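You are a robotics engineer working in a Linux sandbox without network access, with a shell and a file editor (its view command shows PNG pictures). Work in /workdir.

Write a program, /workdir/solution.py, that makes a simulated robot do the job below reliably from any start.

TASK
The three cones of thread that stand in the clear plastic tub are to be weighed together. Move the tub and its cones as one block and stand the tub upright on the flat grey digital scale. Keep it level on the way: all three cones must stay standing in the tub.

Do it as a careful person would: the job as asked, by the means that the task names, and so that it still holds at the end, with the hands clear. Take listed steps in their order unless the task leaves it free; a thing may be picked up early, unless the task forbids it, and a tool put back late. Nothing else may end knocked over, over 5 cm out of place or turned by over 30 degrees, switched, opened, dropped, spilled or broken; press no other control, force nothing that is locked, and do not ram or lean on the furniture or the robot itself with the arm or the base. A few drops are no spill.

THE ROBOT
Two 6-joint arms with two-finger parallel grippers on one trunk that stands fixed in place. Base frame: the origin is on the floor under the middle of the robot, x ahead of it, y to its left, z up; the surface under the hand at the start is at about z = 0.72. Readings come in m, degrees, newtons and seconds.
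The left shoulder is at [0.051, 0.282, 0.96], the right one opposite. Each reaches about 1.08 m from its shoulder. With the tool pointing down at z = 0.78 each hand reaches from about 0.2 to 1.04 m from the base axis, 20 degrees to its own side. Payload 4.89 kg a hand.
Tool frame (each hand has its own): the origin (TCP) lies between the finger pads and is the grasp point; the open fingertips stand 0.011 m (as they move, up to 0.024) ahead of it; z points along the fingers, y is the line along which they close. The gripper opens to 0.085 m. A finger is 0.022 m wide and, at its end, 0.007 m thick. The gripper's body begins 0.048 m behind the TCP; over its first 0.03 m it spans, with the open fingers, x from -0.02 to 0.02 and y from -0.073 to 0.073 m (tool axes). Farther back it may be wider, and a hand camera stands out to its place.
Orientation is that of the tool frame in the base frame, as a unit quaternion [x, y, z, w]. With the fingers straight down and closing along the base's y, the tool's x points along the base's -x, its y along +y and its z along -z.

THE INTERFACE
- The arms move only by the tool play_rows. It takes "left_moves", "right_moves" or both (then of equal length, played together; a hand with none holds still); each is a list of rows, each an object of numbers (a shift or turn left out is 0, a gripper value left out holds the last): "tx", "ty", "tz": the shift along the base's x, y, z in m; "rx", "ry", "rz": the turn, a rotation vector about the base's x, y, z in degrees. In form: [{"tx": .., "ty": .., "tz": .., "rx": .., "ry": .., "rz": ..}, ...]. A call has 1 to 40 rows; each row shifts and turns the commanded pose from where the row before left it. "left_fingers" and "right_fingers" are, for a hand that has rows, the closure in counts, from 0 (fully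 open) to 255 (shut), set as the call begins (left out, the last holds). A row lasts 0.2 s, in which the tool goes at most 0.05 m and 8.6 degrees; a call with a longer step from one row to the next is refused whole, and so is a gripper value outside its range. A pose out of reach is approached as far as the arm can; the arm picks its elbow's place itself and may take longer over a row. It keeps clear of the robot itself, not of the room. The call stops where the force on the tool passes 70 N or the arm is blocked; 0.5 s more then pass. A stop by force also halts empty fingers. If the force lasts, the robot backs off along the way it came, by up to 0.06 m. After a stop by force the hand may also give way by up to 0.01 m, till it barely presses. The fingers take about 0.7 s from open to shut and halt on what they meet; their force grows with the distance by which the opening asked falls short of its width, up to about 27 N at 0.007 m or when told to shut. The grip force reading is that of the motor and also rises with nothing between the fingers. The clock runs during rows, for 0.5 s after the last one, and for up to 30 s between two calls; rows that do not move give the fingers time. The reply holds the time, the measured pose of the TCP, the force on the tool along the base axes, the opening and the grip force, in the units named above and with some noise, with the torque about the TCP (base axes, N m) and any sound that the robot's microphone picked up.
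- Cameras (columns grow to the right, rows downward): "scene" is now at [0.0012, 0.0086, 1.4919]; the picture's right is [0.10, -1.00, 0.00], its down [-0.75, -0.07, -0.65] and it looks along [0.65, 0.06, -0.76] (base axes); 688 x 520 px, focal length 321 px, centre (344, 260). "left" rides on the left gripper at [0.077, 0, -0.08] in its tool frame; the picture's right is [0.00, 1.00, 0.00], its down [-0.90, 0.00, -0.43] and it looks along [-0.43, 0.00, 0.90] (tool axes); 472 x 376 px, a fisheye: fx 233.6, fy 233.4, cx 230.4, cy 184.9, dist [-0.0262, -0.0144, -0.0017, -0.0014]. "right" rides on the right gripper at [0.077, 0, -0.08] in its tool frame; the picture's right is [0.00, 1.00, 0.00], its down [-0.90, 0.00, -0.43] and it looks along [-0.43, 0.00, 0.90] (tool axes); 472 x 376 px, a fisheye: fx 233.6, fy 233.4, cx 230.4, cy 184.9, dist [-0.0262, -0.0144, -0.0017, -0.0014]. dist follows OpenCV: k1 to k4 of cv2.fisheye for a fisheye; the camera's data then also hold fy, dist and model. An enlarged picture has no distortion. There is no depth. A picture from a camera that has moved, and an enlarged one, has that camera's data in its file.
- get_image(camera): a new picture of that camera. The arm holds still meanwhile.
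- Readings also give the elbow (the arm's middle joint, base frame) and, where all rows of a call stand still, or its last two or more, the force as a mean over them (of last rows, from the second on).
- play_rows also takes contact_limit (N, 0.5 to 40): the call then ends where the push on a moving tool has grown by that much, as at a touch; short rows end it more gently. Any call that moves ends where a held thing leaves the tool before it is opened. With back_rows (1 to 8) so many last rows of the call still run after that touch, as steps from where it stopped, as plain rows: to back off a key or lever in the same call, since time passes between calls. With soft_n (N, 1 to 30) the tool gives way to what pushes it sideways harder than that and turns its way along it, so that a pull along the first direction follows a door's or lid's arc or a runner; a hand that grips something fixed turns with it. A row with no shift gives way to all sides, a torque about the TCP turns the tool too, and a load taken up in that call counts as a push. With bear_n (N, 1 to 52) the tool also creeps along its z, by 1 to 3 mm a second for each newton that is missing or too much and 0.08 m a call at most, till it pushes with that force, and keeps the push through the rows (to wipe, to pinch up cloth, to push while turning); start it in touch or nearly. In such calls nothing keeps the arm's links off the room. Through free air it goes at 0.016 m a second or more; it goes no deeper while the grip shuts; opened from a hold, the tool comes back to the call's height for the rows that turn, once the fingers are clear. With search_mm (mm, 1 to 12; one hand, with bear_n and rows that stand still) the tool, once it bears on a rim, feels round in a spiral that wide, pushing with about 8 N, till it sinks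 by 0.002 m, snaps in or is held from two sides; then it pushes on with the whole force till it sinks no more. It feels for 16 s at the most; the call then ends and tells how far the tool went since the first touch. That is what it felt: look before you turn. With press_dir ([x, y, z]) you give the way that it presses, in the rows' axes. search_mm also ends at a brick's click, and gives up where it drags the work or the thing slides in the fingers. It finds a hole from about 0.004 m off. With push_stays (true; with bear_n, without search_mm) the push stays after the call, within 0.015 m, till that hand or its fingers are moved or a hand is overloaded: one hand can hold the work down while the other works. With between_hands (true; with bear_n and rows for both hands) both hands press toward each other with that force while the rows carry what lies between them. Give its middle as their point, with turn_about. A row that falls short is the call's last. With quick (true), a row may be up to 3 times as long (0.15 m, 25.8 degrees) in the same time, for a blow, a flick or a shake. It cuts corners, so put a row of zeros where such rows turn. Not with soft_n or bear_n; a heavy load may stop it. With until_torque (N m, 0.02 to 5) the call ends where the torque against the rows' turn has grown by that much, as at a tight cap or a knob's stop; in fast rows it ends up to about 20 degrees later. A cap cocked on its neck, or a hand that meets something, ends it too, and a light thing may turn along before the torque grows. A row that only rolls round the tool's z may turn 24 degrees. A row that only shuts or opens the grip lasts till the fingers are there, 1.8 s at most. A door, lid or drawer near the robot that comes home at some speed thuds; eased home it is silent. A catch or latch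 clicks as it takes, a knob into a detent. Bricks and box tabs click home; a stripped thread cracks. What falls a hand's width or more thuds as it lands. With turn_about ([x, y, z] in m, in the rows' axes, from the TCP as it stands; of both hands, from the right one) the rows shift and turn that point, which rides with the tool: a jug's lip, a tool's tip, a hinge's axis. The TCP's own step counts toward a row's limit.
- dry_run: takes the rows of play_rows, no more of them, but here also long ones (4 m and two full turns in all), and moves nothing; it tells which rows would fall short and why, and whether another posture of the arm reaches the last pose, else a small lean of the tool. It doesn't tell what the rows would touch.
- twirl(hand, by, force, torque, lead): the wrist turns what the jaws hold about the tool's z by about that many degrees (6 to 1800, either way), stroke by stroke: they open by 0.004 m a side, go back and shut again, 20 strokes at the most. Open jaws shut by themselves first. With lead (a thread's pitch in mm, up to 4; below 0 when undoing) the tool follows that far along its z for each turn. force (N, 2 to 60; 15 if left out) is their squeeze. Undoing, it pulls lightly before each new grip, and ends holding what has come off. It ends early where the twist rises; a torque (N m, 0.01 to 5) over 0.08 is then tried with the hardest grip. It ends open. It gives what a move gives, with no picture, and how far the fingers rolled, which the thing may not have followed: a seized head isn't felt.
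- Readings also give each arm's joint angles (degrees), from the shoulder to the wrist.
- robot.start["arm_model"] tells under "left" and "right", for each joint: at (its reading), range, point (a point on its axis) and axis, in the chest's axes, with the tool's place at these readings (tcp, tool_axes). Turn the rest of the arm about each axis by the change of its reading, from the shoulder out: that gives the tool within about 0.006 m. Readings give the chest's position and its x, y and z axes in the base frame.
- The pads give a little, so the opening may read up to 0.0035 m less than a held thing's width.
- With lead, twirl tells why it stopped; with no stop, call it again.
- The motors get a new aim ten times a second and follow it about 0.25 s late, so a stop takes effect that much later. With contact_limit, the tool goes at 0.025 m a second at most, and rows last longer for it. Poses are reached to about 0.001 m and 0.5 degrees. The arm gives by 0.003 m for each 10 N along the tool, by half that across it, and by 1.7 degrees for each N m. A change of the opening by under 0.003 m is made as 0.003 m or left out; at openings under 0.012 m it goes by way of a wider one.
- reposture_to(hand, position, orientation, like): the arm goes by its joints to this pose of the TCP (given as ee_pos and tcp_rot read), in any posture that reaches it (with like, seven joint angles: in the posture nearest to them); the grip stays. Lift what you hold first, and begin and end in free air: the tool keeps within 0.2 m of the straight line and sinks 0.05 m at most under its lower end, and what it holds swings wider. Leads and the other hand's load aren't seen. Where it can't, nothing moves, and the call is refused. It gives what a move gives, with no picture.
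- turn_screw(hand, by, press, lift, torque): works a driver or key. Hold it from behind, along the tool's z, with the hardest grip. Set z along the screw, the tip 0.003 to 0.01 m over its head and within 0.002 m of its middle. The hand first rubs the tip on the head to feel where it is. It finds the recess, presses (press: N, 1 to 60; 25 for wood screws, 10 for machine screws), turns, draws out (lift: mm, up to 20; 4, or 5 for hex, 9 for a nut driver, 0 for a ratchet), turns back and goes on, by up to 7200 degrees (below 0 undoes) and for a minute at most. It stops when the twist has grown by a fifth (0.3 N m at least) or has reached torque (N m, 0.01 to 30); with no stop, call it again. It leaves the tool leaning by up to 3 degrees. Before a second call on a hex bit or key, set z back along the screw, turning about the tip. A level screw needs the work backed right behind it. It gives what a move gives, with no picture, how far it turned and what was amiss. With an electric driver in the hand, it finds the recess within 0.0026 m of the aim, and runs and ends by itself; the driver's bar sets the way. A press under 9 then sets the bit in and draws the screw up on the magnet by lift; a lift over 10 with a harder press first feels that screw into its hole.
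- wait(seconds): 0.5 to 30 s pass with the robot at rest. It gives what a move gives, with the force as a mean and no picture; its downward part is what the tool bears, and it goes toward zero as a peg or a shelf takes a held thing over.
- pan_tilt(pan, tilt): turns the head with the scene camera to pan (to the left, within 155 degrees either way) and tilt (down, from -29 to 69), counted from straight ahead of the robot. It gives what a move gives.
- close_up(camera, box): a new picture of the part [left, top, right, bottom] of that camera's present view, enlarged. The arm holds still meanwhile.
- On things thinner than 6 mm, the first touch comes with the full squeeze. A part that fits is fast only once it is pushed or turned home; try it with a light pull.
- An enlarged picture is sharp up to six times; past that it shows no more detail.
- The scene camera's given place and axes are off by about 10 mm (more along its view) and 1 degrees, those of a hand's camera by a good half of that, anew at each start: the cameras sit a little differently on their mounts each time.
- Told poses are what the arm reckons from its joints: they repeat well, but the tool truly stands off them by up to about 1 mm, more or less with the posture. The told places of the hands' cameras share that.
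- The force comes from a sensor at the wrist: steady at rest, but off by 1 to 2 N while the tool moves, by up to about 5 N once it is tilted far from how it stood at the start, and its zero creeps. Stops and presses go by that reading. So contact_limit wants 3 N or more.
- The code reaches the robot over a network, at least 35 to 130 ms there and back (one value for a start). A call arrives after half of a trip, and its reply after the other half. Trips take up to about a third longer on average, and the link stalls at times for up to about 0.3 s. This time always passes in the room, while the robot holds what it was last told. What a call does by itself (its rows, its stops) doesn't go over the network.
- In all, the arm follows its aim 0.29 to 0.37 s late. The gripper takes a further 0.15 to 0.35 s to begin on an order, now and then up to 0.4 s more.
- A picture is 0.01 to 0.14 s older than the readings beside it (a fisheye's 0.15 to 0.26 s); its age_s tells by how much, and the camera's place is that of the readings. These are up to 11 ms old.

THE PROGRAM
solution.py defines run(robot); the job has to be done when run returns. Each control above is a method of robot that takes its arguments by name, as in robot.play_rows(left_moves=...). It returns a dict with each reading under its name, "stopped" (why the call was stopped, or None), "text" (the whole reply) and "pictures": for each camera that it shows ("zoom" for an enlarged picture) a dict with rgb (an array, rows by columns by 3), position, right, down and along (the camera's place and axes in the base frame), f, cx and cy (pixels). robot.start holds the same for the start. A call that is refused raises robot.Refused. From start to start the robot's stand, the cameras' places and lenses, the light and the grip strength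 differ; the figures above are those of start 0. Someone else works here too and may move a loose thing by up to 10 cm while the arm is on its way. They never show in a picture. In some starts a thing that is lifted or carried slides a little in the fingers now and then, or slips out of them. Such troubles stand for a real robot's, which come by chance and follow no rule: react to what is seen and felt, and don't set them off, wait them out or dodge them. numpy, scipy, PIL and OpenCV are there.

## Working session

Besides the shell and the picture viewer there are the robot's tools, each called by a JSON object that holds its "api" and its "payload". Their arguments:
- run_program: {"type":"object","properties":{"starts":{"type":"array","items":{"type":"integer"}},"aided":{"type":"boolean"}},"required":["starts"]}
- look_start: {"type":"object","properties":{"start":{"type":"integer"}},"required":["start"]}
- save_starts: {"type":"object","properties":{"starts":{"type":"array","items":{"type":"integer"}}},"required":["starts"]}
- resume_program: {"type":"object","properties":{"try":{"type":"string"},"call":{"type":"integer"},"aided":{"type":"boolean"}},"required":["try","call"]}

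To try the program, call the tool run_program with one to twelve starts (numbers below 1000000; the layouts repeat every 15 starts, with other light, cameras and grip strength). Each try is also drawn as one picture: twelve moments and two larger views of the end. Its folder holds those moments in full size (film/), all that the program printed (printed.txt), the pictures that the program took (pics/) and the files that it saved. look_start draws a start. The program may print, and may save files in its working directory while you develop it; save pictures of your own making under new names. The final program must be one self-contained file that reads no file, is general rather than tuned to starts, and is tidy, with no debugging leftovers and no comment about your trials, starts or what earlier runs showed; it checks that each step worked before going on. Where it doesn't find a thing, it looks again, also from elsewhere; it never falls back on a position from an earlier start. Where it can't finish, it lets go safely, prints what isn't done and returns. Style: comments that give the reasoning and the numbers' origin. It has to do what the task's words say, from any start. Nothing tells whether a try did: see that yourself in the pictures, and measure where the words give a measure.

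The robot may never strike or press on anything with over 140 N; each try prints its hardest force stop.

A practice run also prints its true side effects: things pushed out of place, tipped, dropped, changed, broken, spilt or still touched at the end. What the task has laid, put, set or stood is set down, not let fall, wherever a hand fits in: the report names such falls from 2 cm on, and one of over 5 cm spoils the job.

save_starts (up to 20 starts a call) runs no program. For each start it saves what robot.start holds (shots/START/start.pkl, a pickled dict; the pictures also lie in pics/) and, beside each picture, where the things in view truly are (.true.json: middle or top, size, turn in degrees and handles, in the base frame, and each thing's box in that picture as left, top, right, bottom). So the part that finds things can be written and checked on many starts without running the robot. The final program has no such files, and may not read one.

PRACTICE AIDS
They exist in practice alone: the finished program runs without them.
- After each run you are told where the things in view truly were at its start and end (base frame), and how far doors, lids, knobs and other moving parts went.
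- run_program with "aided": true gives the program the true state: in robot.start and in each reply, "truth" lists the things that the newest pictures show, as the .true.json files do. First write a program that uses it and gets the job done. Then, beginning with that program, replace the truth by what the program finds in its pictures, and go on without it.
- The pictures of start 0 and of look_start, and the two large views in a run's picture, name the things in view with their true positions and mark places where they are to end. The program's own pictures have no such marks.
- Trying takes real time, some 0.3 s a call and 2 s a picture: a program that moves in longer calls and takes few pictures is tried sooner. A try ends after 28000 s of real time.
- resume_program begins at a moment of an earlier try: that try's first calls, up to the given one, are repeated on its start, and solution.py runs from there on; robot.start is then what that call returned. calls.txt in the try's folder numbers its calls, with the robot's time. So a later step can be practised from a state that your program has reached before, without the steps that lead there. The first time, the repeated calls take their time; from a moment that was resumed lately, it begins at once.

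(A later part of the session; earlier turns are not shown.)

View /workdir/pics/sc0.png

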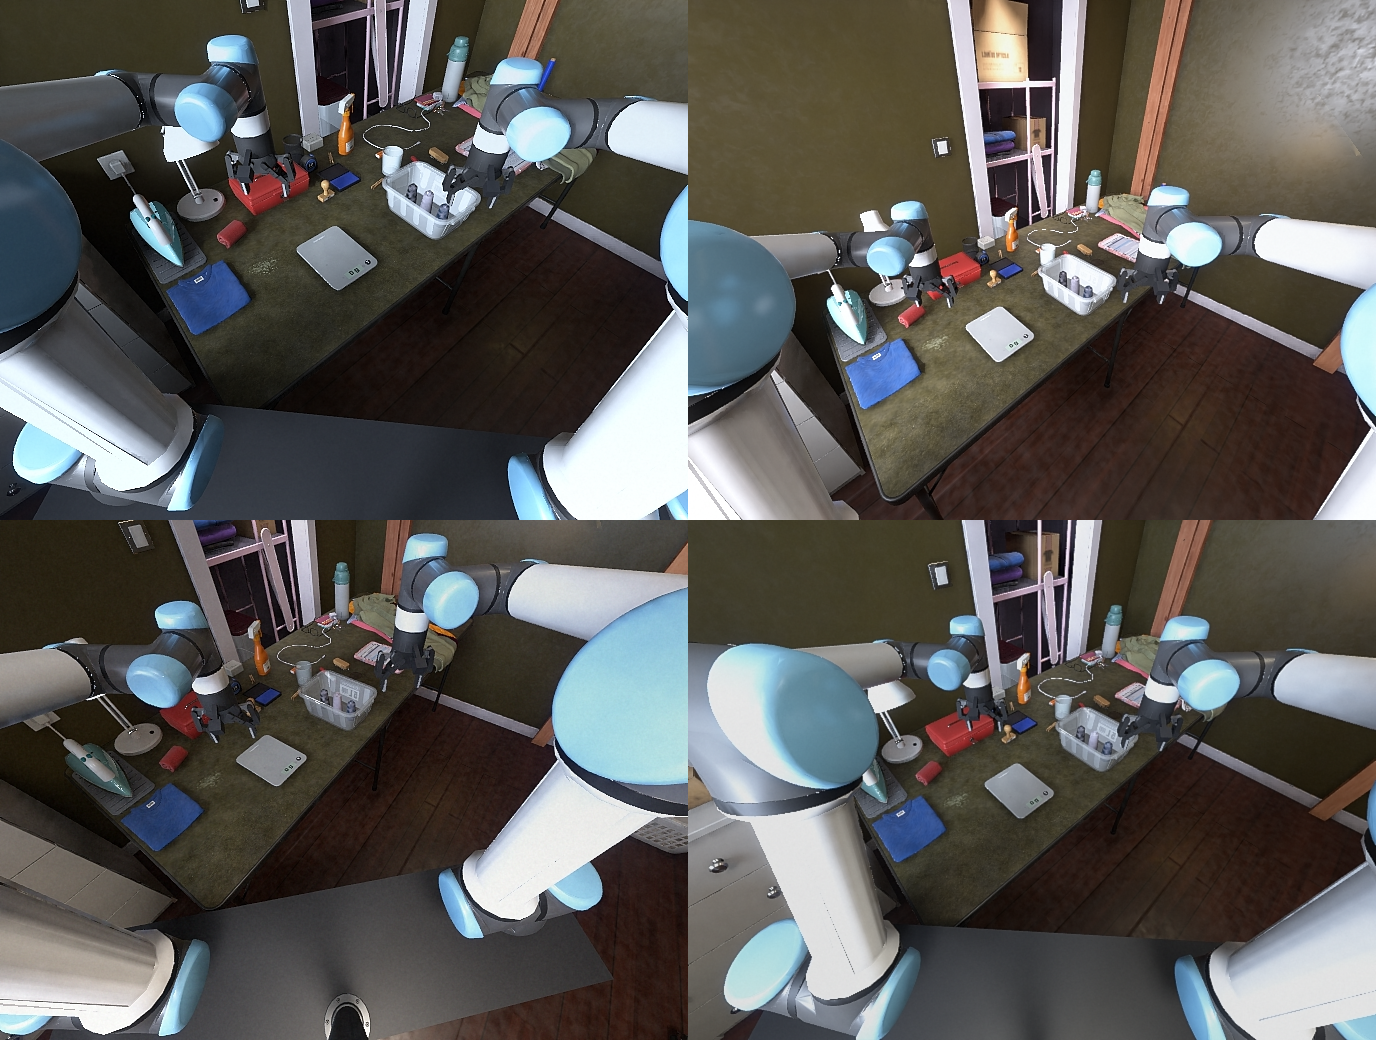

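View /workdir/pics/sc1.png

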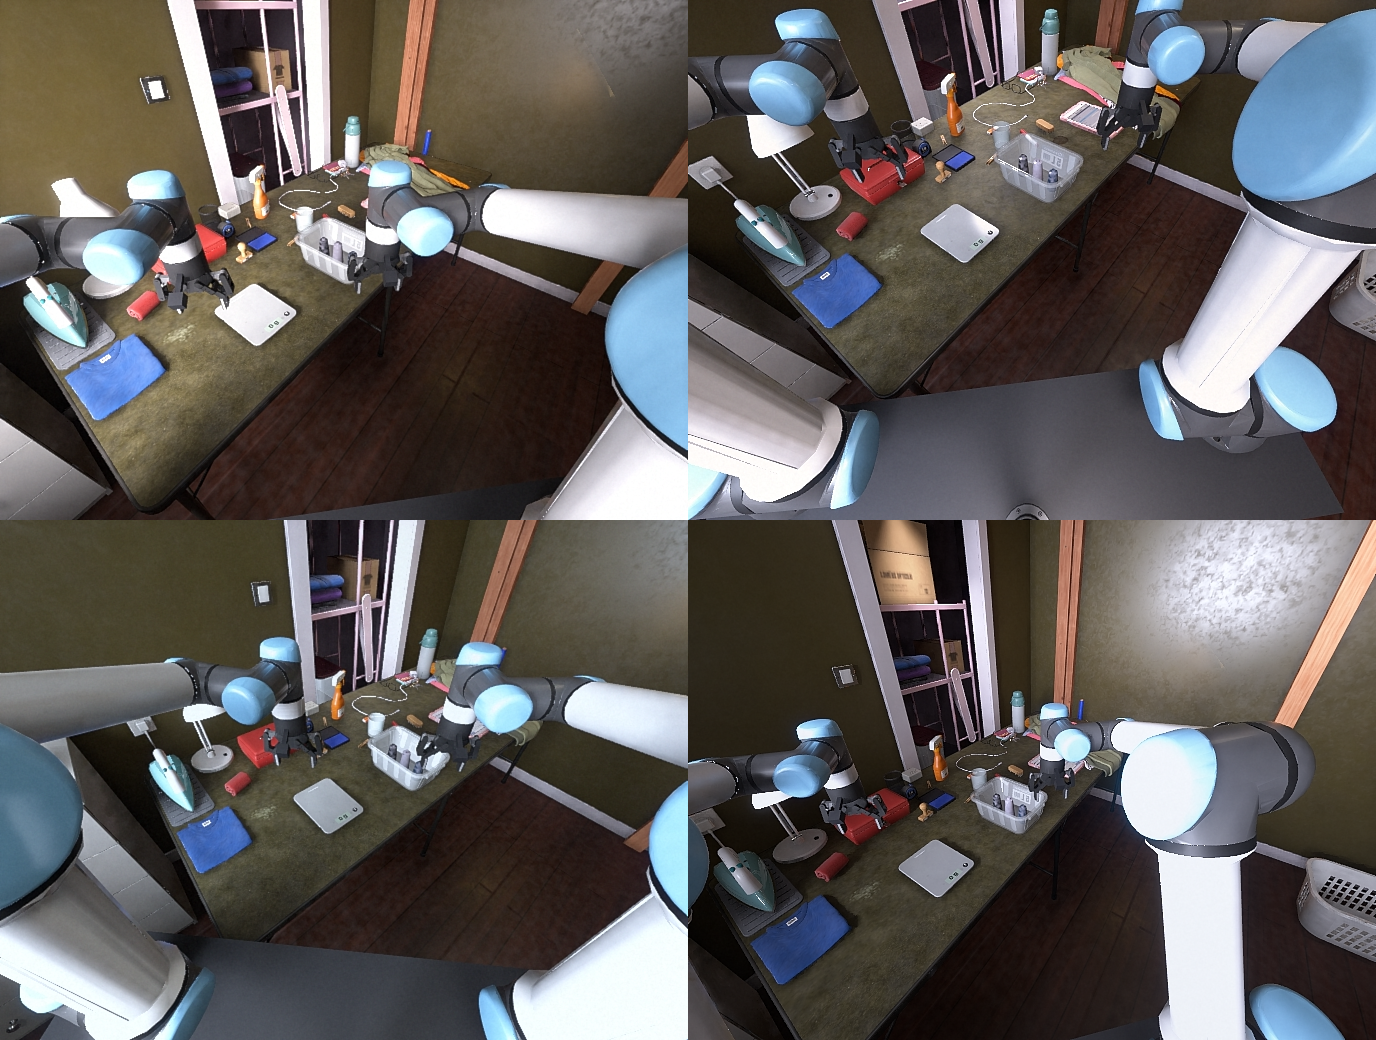

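View /workdir/pics/sc2.png

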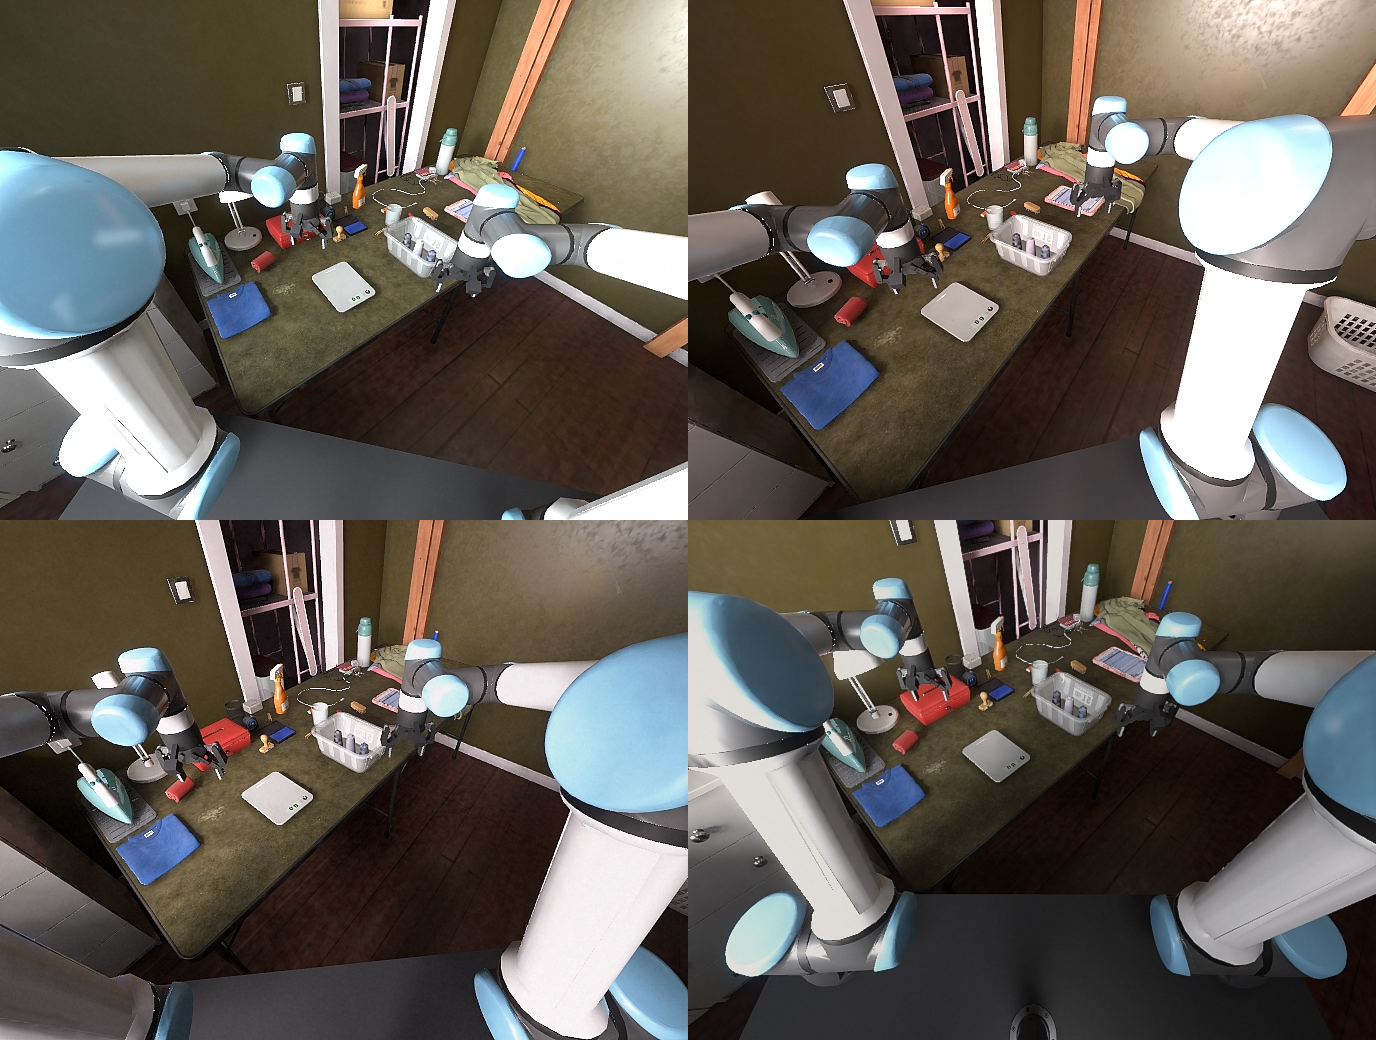

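View /workdir/pics/sc3.png

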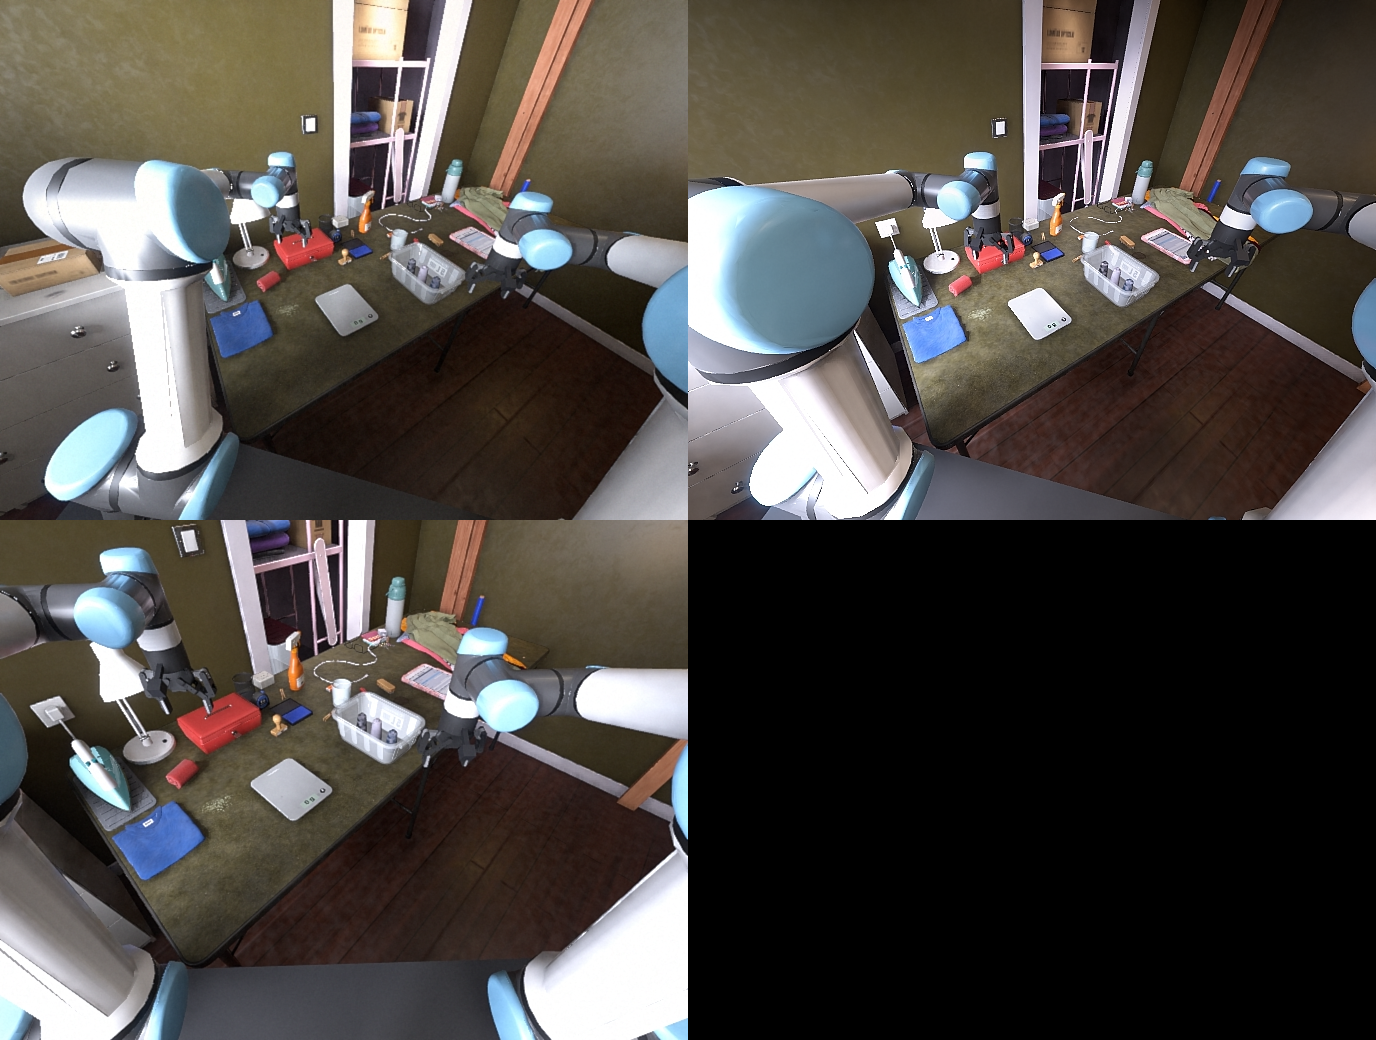

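```bash
cd /workdir; cat > solution.py <<'EOF'
import numpy as np
from scipy.spatial.transform import Rotation as Rot
def proj(p,X):
    d=np.asarray(X)-p['position']
    return np.array([p['cx']+p['f']*d@p['right']/(d@p['along']),p['cy']+p['f']*d@p['down']/(d@p['along'])])
def down(yaw): return Rot.from_euler('z',yaw,degrees=True)*Rot.from_quat([0,1,0,0])
def go(robot,st,hand,pos,R,**k):
    p=np.array(st[hand+'_ee_pos']);r=Rot.from_quat(st[hand+'_tcp_rot'])
    d=np.array(pos)-p; rv=(R*r.inv()).as_rotvec(degrees=True)
    n=int(max(np.linalg.norm(d)/0.035,np.linalg.norm(rv)/7))+1
    row=dict(zip(['tx','ty','tz','rx','ry','rz'],map(float,np.r_[d,rv]/n)))
    st=robot.play_rows(**{hand+'_moves':[row]*n},**k)
    print(st['text']); return st
def run(robot):
    st=robot.start
    T={t['name']:t for t in st['truth']} if isinstance(st['truth'],list) else st['truth']
    print(T)
    p=st['pictures']['scene']
    st=go(robot,st,'right',[0.55,-0.4,1.05],down(0))
    st=go(robot,st,'left',[0.5,0.4,1.05],down(0))
    for X,w in (([0.877,-0.184,0.776],65),([0.643,0.106,0.73],58)):
        u=proj(p,X)
        r=robot.close_up(camera='scene',box=[int(u[0]-w),int(u[1]-w*.75),int(u[0]+w),int(u[1]+w*.75)])
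        print(r['text'],{k:v for k,v in r['pictures']['zoom'].items() if k!='rgb'})
    st=go(robot,st,'right',[0.8,-0.184,1.0],down(0))
    r=robot.close_up(camera='right',box=[90,60,380,300])
    print(r['text'],{k:v for k,v in r['pictures']['zoom'].items() if k!='rgb'})
    st=go(robot,st,'right',[0.74,-0.32,0.9],down(45))
    r=robot.close_up(camera='right',box=[90,100,380,330])
    st=go(robot,st,'right',[0.74,-0.32,1.0],down(-45))
    st=go(robot,st,'right',[0.76,-0.07,0.9],down(-45))
    r=robot.close_up(camera='right',box=[90,100,380,330])
    st=go(robot,st,'right',[0.62,0.08,0.9],down(45))
    r=robot.close_up(camera='right',box=[70,40,400,330])
EOF
```

```text
(no output)
```

{"api": "run_program", "payload": {"starts": [0], "aided": true}}

```text
start 0: the program ran to its end; ended at 18 s after 13 calls; force stops 0; side effects: none; picture: runs/002_start0/film.png
truly, at the start (base frame, m): closet tub middle [0.877, -0.184, 0.776], turned 45.0 degrees; parcel scale pan top [0.656, 0.119, 0.738], turned -45.0 degrees; cone of thread middle [0.827, -0.233, 0.766], turned -45.0 degrees; parcel scale middle [0.643, 0.106, 0.729], turned -45.0 degrees; parcel scale tare button middle [0.622, 0.006, 0.739], slid to -0.0 (shut 0.0, open 0.002); cone of thread middle [0.877, -0.184, 0.772], turned -45.0 degrees; rolled socks middle [0.7, 0.46, 0.75], turned -25.0 degrees; folded baby t-shirt middle [0.47, 0.456, 0.729], turned -44.0 degrees; cone of thread middle [0.926, -0.134, 0.766], turned -45.0 degrees; cash box key middle [0.891, 0.329, 0.752], turned to 90.0 degrees (shut 0.0, open 90.0)
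truly, at the end (base frame, m): closet tub middle [0.877, -0.184, 0.776], turned 45.0 degrees; parcel scale pan top [0.656, 0.119, 0.738], turned -45.0 degrees; parcel scale middle [0.643, 0.106, 0.729], turned -45.0 degrees; parcel scale tare button middle [0.622, 0.006, 0.739], slid to -0.0 (shut 0.0, open 0.002); folded baby t-shirt middle [0.47, 0.456, 0.729], turned -44.0 degrees; rolled socks middle [0.7, 0.46, 0.75], turned -25.0 degrees; rubber stamp middle [0.94, 0.177, 0.759], turned -40.0 degrees; cone of thread middle [0.877, -0.184, 0.772], turned -45.0 degrees; cash box key middle [0.891, 0.329, 0.752], turned to 90.0 degrees (shut 0.0, open 90.0); cone of thread middle [0.926, -0.134, 0.766], turned -45.0 degrees; cone of thread middle [0.827, -0.233, 0.766], turned -45.0 degrees; iron heat dial middle [0.665, 0.679, 0.81], turned to 0.0 degrees (shut 0.0, open 270.0); battery desk lamp middle [0.785, 0.559, 0.948], turned -45.0 degrees; iron middle [0.654, 0.668, 0.807], turned 45.0 degrees; silicone iron rest middle [0.654, 0.668, 0.725], turned -45.0 degrees
truly, parts that move: parcel scale tare button slides from 0 (shut) to 2 (open) mm: -0 at the start, -0 to -0 on the way, -0 at the end; cash box key turns from 0 (shut) to 90 (open) degrees: 90 at the start, 90 to 90 on the way, 90 at the end; iron heat dial turns from 0 (shut) to 270 (open) degrees: 0 at the start, 0 to 0 on the way, 0 at the end
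es: [[1.0, -0.0001, 0.0], [0.0001, 1.0, 0.0001], [0.0, -0.0001, 1.0]]
head pan, tilt: [5.6, 49.2]
time_s: 12.0
left_ee_pos: [0.4999, 0.4002, 1.0493]
left_tcp_rot: [0.0, 1.0, 0.0, 0.0]
left_force: [0.2, -0.2, -0.6]
left_wrist_torque: [0.03, 0.0, 0.01]
left_opening: 0.0853
left_gripper_force: 0.0
left_joint angles: [-15.1, -8.5, 0.0, 111.6, 103.1, 90.0, -15.1]
left_elbow: [0.001, 0.3969, 1.3801]
right_ee_pos: [0.7395, -0.3194, 0.9991]
right_tcp_rot: [0.383, 0.924, -0.001, 0.0]
right_force: [-0.1, 0.6, -0.3]
right_wrist_torque: [-0.08, 0.0, -0.01]
right_opening: 0.0853
right_gripper_force: 0.0
right_joint angles: [-2.8, 27.2, 0.0, 77.1, 104.3, 90.1, 42.3]
right_elbow: [0.254, -0.4229, 1.338]
right joints allow a turn about the tool's z of: [130.0, -210.0]
chest position: [0.0001, 0.0002, 0.96]
chest axes: [[1.0, 0.0, 0.0], [0.0, 1.0, 0.0], [0.0, 0.0, 1.0]]
head pan, tilt: [5.6, 49.2]
time_s: 14.5
left_ee_pos: [0.4997, 0.4004, 1.0493]
left_tcp_rot: [0.0, 1.0, 0.0, 0.0]
left_force: [0.3, 0.4, -0.2]
left_wrist_torque: [-0.04, 0.04, 0.0]
left_opening: 0.0853
left_gripper_force: 0.1
left_joint angles: [-15.2, -8.5, 0.0, 111.6, 103.1, 90.0, -15.1]
left_elbow: [0.001, 0.3969, 1.3801]
right_ee_pos: [0.7605, -0.0693, 0.8998]
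right_tcp_rot: [0.384, 0.924, 0.002, 0.001]
right_force: [-0.6, 0.1, 0.1]
right_wrist_torque: [-0.03, -0.09, 0.0]
right_opening: 0.0853
right_gripper_force: 0.0
right_joint angles: [16.7, 44.5, 0.0, 63.5, 108.2, 89.8, 61.7]
right_elbow: [0.3441, -0.328, 1.2631]
right joints allow a turn about the tool's z of: [110.0, -230.0]
chest position: [0.0001, 0.0003, 0.96]
chest axes: [[1.0, 0.0001, 0.0], [-0.0001, 1.0, 0.0], [0.0, 0.0, 1.0]]
head pan, tilt: [5.6, 49.2]
time_s: 17.8
left_ee_pos: [0.4998, 0.4002, 1.0493]
left_tcp_rot: [0.0, 1.0, 0.0, 0.0]
left_force: [0.4, 0.2, -0.6]
left_wrist_torque: [-0.01, 0.06, 0.0]
left_opening: 0.0853
left_gripper_force: 0.1
left_joint angles: [-15.1, -8.5, 0.0, 111.5, 103.1, 90.0, -15.1]
left_elbow: [0.001, 0.3969, 1.3801]
right_ee_pos: [0.6199, 0.0792, 0.8999]
right_tcp_rot: [-0.384, 0.923, 0.0, 0.001]
right_force: [0.0, -0.3, 0.2]
right_wrist_torque: [0.05, 0.01, -0.01]
right_opening: 0.0853
right_gripper_force: 0.0
right_joint angles: [31.4, 40.0, 0.0, 71.5, 111.6, 90.0, -13.8]
right_elbow: [0.2889, -0.272, 1.286]
right joints allow a turn about the tool's z of: [180.0, -160.0]
chest position: [0.0001, 0.0003, 0.96]
chest axes: [[1.0, 0.0, 0.0], [0.0, 1.0, -0.0001], [0.0, 0.0001, 1.0]]
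head pan, tilt: [5.6, 49.2]
```

```bash
cd /workdir; ls runs/002_start0 runs/002_start0/pics; cat runs/002_start0/calls.txt | cut -c1-200; head -c 2500 runs/002_start0/printed.txt; grep -a "position'" runs/002_start0/printed.txt | cut -c1-600
```

```text
runs/002_start0:
calls.txt
film
film.png
pics
printed.txt
solution.py

runs/002_start0/pics:
000_left.json
000_left.png
000_right.json
000_right.png
000_scene.json
000_scene.png
003_zoom.json
003_zoom.png
004_zoom.json
004_zoom.png
007_zoom.json
007_zoom.png
009_zoom.json
009_zoom.png
013_zoom.json
013_zoom.png
016_zoom.json
016_zoom.png
1 1.9 s play_rows
2 3.6 s play_rows
3 3.6 s close_up
4 3.7 s close_up
5 6.4 s play_rows
6 6.5 s close_up
7 8.7 s play_rows
8 8.7 s close_up
9 12.0 s play_rows
10 14.5 s play_rows
11 14.5 s close_up
12 17.8 s play_rows
13 17.9 s close_up
{'closet tub': {'name': 'closet tub', 'centre': [0.877, -0.184, 0.776], 'size': [0.291, 0.211, 0.112], 'yaw': 45.0, 'tilt': 0, 'foot_top_z': [0.72, 0.832]}, 'parcel scale pan': {'name': 'parcel scale pan', 'top': [0.656, 0.119, 0.738], 'size': [0.146, 0.14], 'yaw': -45.0}, 'cone of thread': {'name': 'cone of thread', 'centre': [0.926, -0.134, 0.766], 'size': [0.044, 0.044, 0.085], 'yaw': -45.0, 'tilt': 0, 'foot_top_z': [0.724, 0.809]}, 'parcel scale': {'name': 'parcel scale', 'centre': [0.643, 0.106, 0.729], 'size': [0.17, 0.22, 0.018], 'yaw': -45.0, 'tilt': 0, 'foot_top_z': [0.72, 0.738]}, 'parcel scale tare button': {'name': 'parcel scale tare button', 'centre': [0.622, 0.006, 0.739], 'handles': [[0.622, 0.006, 0.741]], 'moves': 'slides', 'axis': [0.0, 0.0, -1.0], 'now': -0.0, 'shut_open': [0.0, 0.002]}, 'rolled socks': {'name': 'rolled socks', 'centre': [0.7, 0.46, 0.75], 'size': [0.085, 0.07, 0.059], 'yaw': -25.0, 'tilt': 0, 'foot_top_z': [0.72, 0.779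]}, 'folded baby t-shirt': {'name': 'folded baby t-shirt', 'centre': [0.47, 0.456, 0.729], 'size': [0.186, 0.206, 0.018], 'yaw': -44.0, 'tilt': 0, 'foot_top_z': [0.719, 0.739]}, 'cash box key': {'name': 'cash box key', 'centre': [0.891, 0.329, 0.752], 'handles': [[0.881, 0.315, 0.753]], 'moves': 'turns', 'axis': [-0.71, -0.71, 0.0], 'pivot': [0.895, 0.33, 0.753], 'now': 90.0, 'shut_open': [0.0, 90.0]}}
time_s: 1.9
left_ee_pos: [0.577, 0.2532, 1.0339]
left_tcp_rot: [0.0, 1.0, 0.0, 0.0]
left_force: [0.3, -0.2, 0.2]
left_wrist_torque: [0.02, 0.04, 0.0]
left_opening: 0.0853
left_gripper_force: 0.1
left_joint angles: [3.6, 6.6, 0.0, 99.1, 105.7, 90.0, 3.6]
left_elbow: [0.1081, 0.4099, 1.3821]
right_ee_pos: [0.5499, -0.3999, 1.0501]
right_tcp_rot: [0.0, 1.0, 0.002, 0.001]
right_force: [-0.3, 0.0, 0.3]
right_wrist_torque: [-0.02, -0.03, -0.01]
right_opening: 0.0853
right_gripper_force: 0.1
right_joint angles: [-13.6, -1.3, 0.0, 105.0, 103.8, 89.8, -13.6]
right_elbow: [0.0521, -0.4109, 1.3851]
right joints allow a turn about the tool's z of: [180.0, -160.0]
chest position: [0.0001, 0.0002, 0.96]
chest axes: [[1.0, -0.0001, 0.0], [0.0001, 1.0, 0.0], [0.0, 0.0, 1.0]]
head pan, tilt: [5.6, 49.2]
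time_s: 3.6
left_ee_pos: [0.4999, 0.4002, 1.0492]
left_tcp_rot: [0.0, 1.0, -0.002, 0.001]
left_force: [0.0, 0.1, 0.5]
left_wrist_torque: [0.0, 0.0, -0.01]
left_opening: 0.0853
left_gripper_force: 0.2
left_joint angles: [-15.3, -8.5, 0.0, 111.6, 103.1, 89.8, -15.2]
left_elbow: [0.001, 0.3969, 1.3801]
right_ee_pos: [0.55, -0.395.29 times; it has an f, cx and cy of its own {'position': array([1.1000e-03, 8.7000e-03, 1.4919e+00]), 'right': array([ 0.0985, -0.9951,  0.    ]), 'down': array([-0.7527, -0.0745, -0.6541]), 'along': array([ 0.6509,  0.0644, -0.7564]), 'f': 1698.3, 'cx': -84.7, 'cy': 535.2, 'age_s': 0.096}
5.93 times; it has an f, cx and cy of its own {'position': array([1.1000e-03, 8.7000e-03, 1.4919e+00]), 'right': array([ 0.0985, -0.9951,  0.    ]), 'down': array([-0.7528, -0.0745, -0.6541]), 'along': array([ 0.6509,  0.0644, -0.7564]), 'f': 1903.3, 'cx': 409.2, 'cy': 245.2, 'age_s': 0.119}
1.19 times; it has an f, cx and cy of its own {'position': array([ 0.7239, -0.1832,  1.0799]), 'right': array([-9.0e-04,  1.0e+00, -1.5e-03]), 'down': array([0.9032, 0.0014, 0.4293]), 'along': array([ 0.4293, -0.001 , -0.9032]), 'f': 277.9, 'cx': 224.8, 'cy': 246.5, 'age_s': 0.232}
```

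View /workdir/runs/002_start0/film.png

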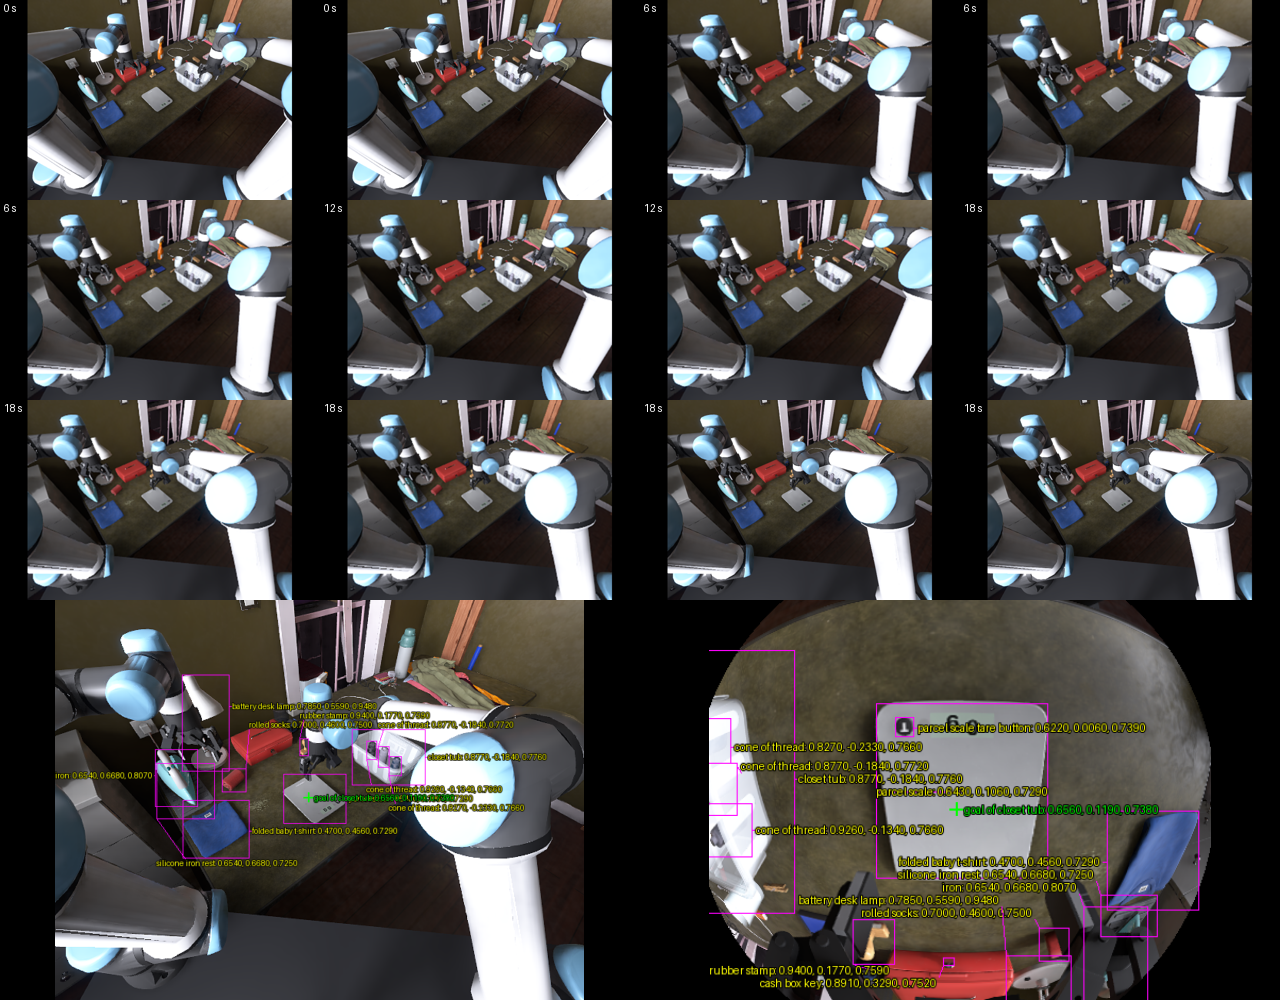

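```bash
cd /workdir; cat > mont.py <<'EOF'
import sys
from PIL import Image
out=sys.argv[1]; cols=int(sys.argv[2]); w=int(sys.argv[3]); fs=sys.argv[4:]
ims=[Image.open(f).convert('RGB') for f in fs]
ims=[i.resize((w,int(i.height*w/i.width)),Image.LANCZOS) for i in ims]
h=max(i.height for i in ims)
W=Image.new('RGB',(w*cols,h*((len(ims)+cols-1)//cols)))
for k,i in enumerate(ims): W.paste(i,(w*(k%cols),h*(k//cols)))
W.save(out)
EOF
R=runs/002_start0/pics; python3 mont.py pics/a.png 2 800 $R/003_zoom.png $R/004_zoom.png $R/007_zoom.png $R/009_zoom.png $R/013_zoom.png $R/016_zoom.png; for f in $R/*zoom.png; do python3 -c "from PIL import Image;print(Image.open('$f').size)"; done; cat $R/*zoom.json
```

```text
(688, 520)
(688, 520)
(472, 472)
(472, 472)
(472, 472)
(472, 472)
{"position": [0.0011, 0.0087, 1.4919], "right": [0.0985, -0.9951, 0.0], "down": [-0.7527, -0.0745, -0.6541], "along": [0.6509, 0.0644, -0.7564], "f": 1698.3, "cx": -84.7, "cy": 535.2, "age_s": 0.096}{"position": [0.0011, 0.0087, 1.4919], "right": [0.0985, -0.9951, 0.0], "down": [-0.7528, -0.0745, -0.6541], "along": [0.6509, 0.0644, -0.7564], "f": 1903.3, "cx": 409.2, "cy": 245.2, "age_s": 0.119}{"position": [0.7239, -0.1832, 1.0799], "right": [-0.0009, 1.0, -0.0015], "down": [0.9032, 0.0014, 0.4293], "along": [0.4293, -0.001, -0.9032], "f": 277.9, "cx": 224.8, "cy": 246.5, "age_s": 0.232}{"position": [0.6858, -0.374, 0.98], "right": [-0.7089, 0.7053, -0.0002], "down": [0.6347, 0.638, 0.4361], "along": [0.3077, 0.309, -0.8998], "f": 260.1, "cx": 224.3, "cy": 175.7, "age_s": 0.253}{"position": [0.7063, -0.0149, 0.9802], "right": [0.7073, 0.7069, 0.006], "down": [0.6363, -0.6403, 0.4303], "along": [0.3079, -0.3005, -0.9027], "f": 260.1, "cx": 224.3, "cy": 175.7, "age_s": 0.23}{"position": [0.5661, 0.0252, 0.9799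], "right": [-0.7099, 0.7043, -0.0013], "down": [0.6347, 0.6406, 0.4323], "along": [0.3052, 0.3061, -0.9017], "f": 209.9, "cx": 223.9, "cy": 235.6, "age_s": 0.259}
```

View /workdir/pics/a.png

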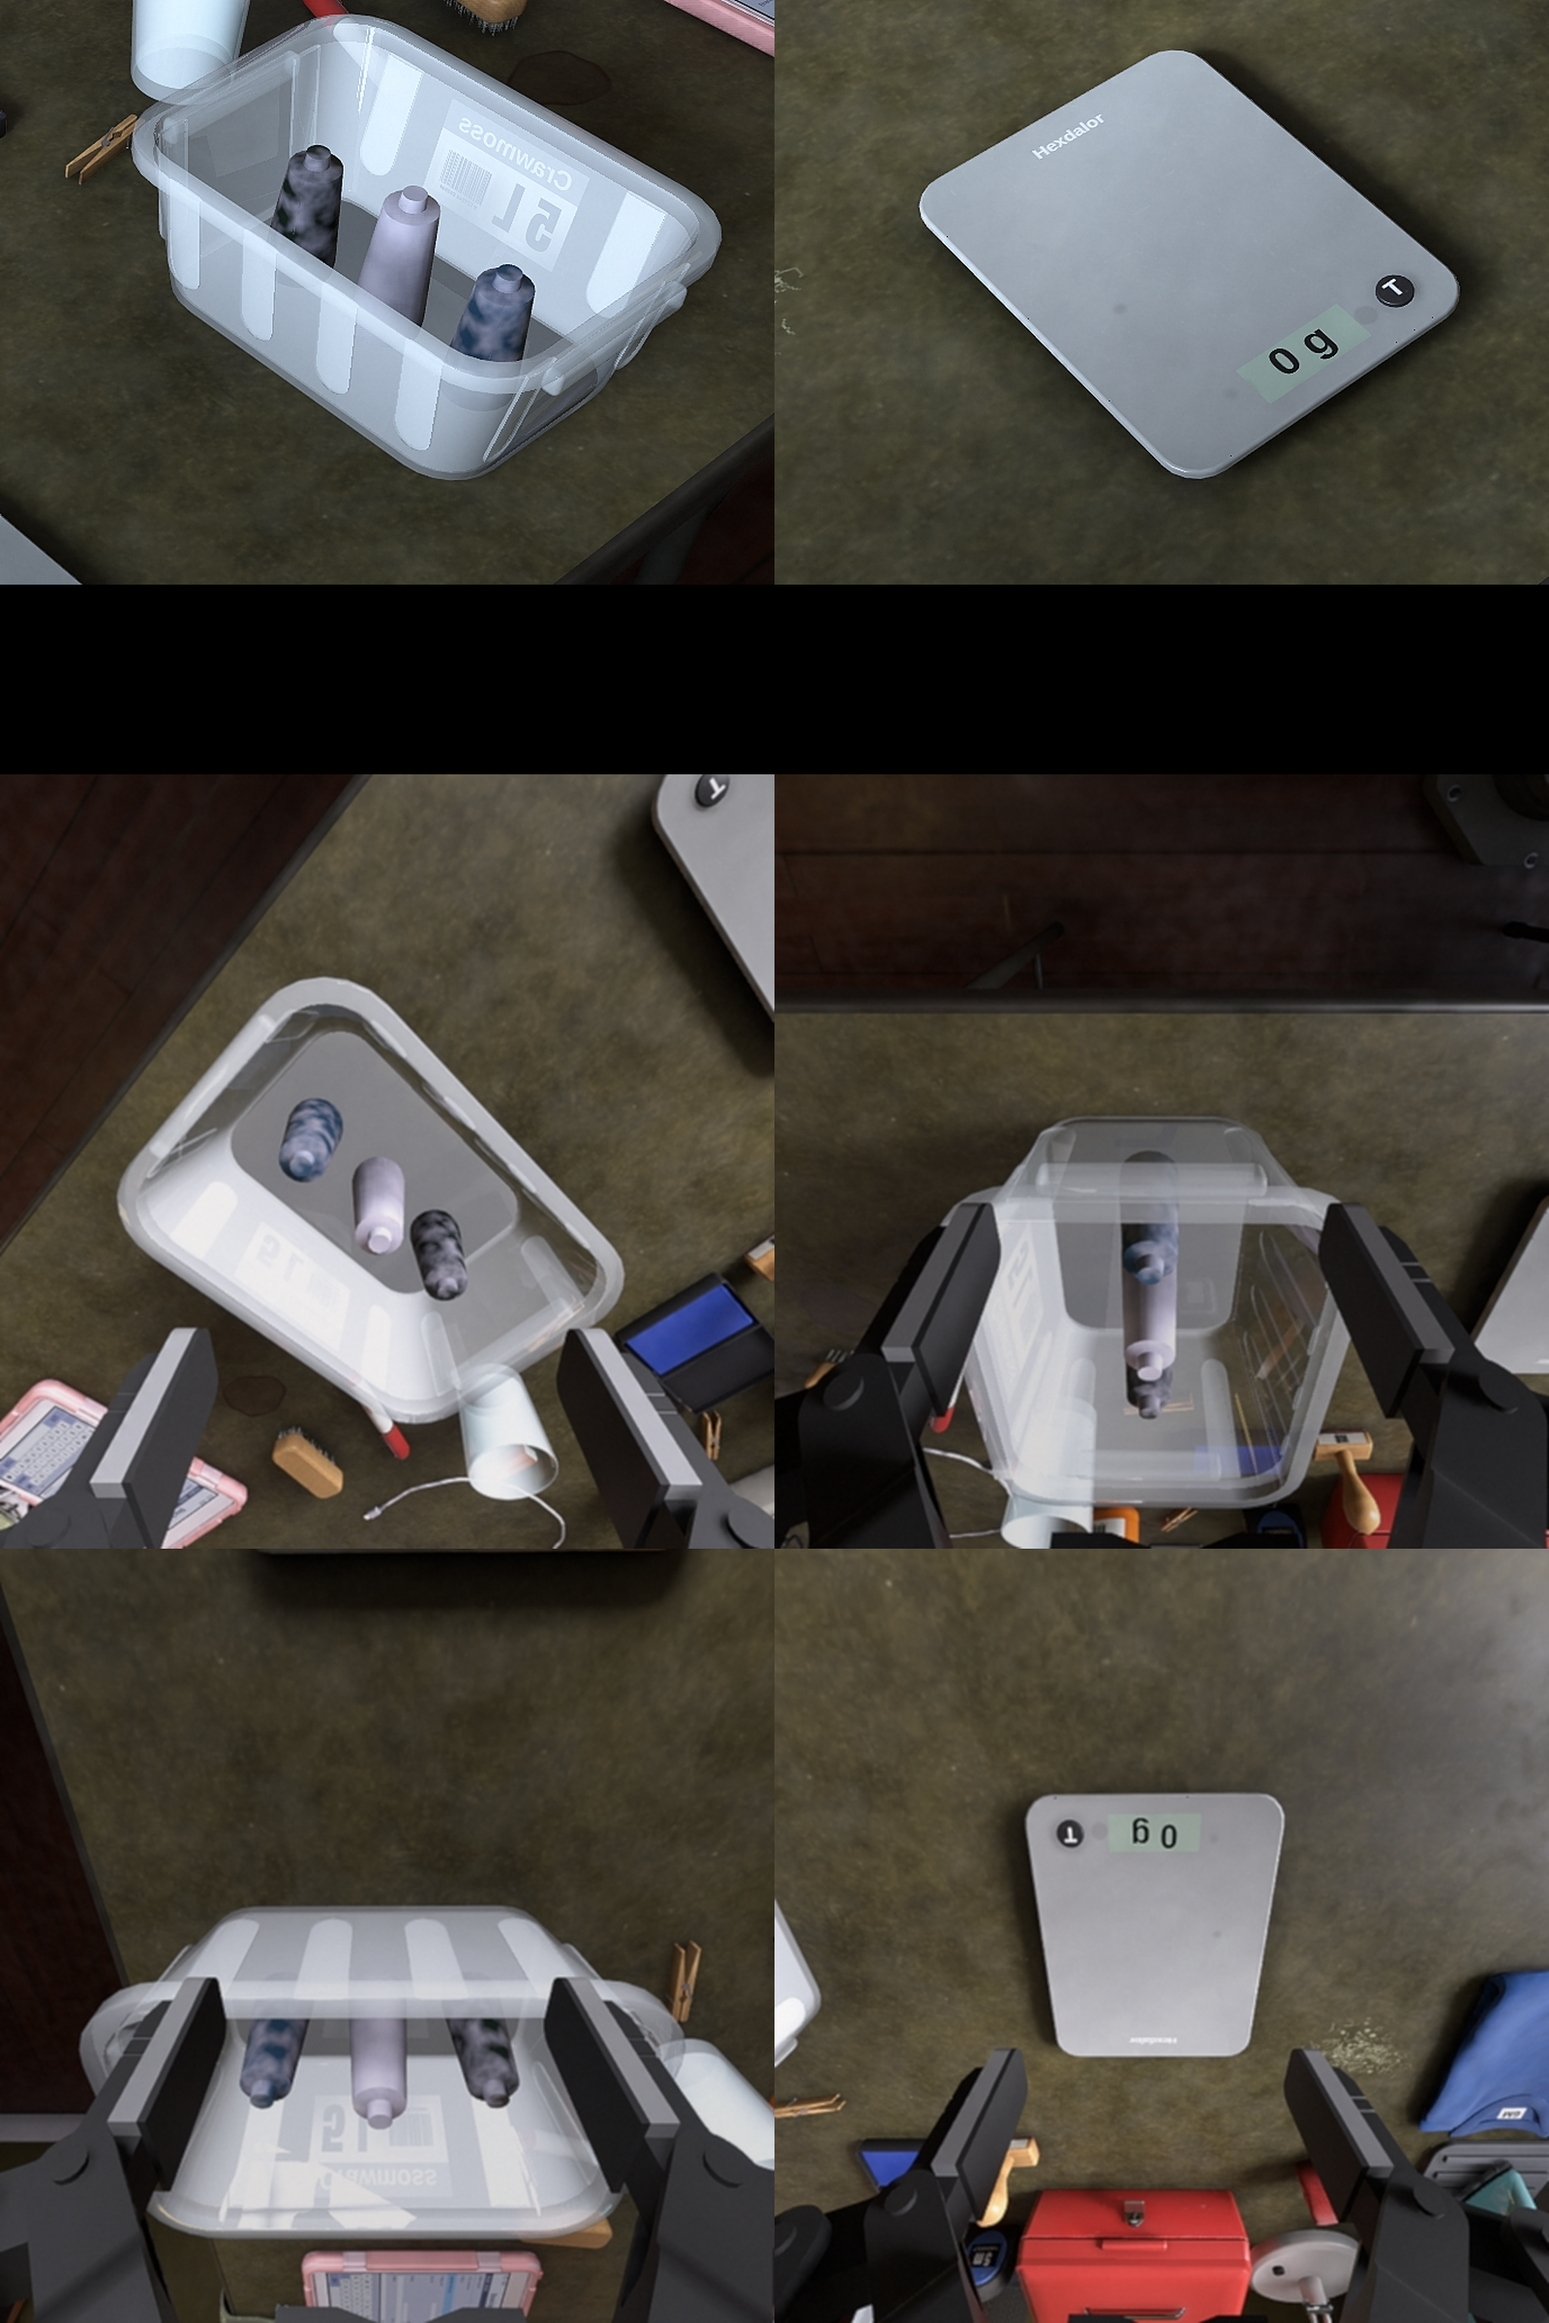

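```bash
cd /workdir; cat > dev.py <<'EOF'
import json,numpy as np,cv2
from PIL import Image
def load(f):
    p=json.load(open(f.replace('.png','.json')))
    for k in ('position','right','down','along','dist'):
        if k in p: p[k]=np.array(p[k],float)
    p['rgb']=np.array(Image.open(f).convert('RGB')); return p
def proj(p,X):
    d=np.asarray(X,float)-p['position']
    x,y,z=d@p['right'],d@p['down'],d@p['along']
    if p.get('model')=='fisheye':
        r=np.hypot(x,y)+1e-12; t=np.arctan2(r,z); k=p['dist']
        td=t*(1+k[0]*t**2+k[1]*t**4+k[2]*t**6+k[3]*t**8)
        return np.stack([p['cx']+p['f']*td*x/r,p['cy']+p['fy']*td*y/r],-1)
    return np.stack([p['cx']+p['f']*x/z,p['cy']+p['f']*y/z],-1)
def ortho(p,c,yaw,z,half=(0.2,0.15),res=0.0005,grid=True):
    a=np.radians(yaw); u=np.array([np.cos(a),np.sin(a),0]); v=np.array([-np.sin(a),np.cos(a),0])
    xs=np.arange(-half[0],half[0],res); ys=np.arange(half[1],-half[1],-res)
    X=np.array([c[0],c[1],z])+xs[None,:,None]*u+ys[:,None,None]*v
    uv=proj(p,X).astype(np.float32)-0.5
    im=cv2.remap(p['rgb'],uv[...,0],uv[...,1],cv2.INTER_CUBIC)
    if grid:
        for x in np.arange(-0.3,0.31,0.05):
            i=int(round((x+half[0])/res)); 
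            if 0<=i<im.shape[1]: im[::4,i]=(255,255,0)
            j=int(round((half[1]-x)/res))
            if 0<=j<im.shape[0]: im[j,::4]=(255,255,0)
    return im
EOF
python3 -c "
from dev import *
R='runs/002_start0/pics/'
p=load(R+'007_zoom.png');q=load(R+'003_zoom.png');s=load(R+'016_zoom.png');s2=load(R+'004_zoom.png')
c=(0.877,-0.184)
im=np.vstack([np.hstack([ortho(p,c,45,0.832),ortho(p,c,45,0.722)]),np.hstack([ortho(q,c,45,0.832),ortho(q,c,45,0.72)]),np.hstack([ortho(s,(0.643,0.106),45,0.738),ortho(s2,(0.643,0.106),45,0.738)])])
Image.fromarray(im).save('pics/a.png')
"
```

```text
(no output)
```

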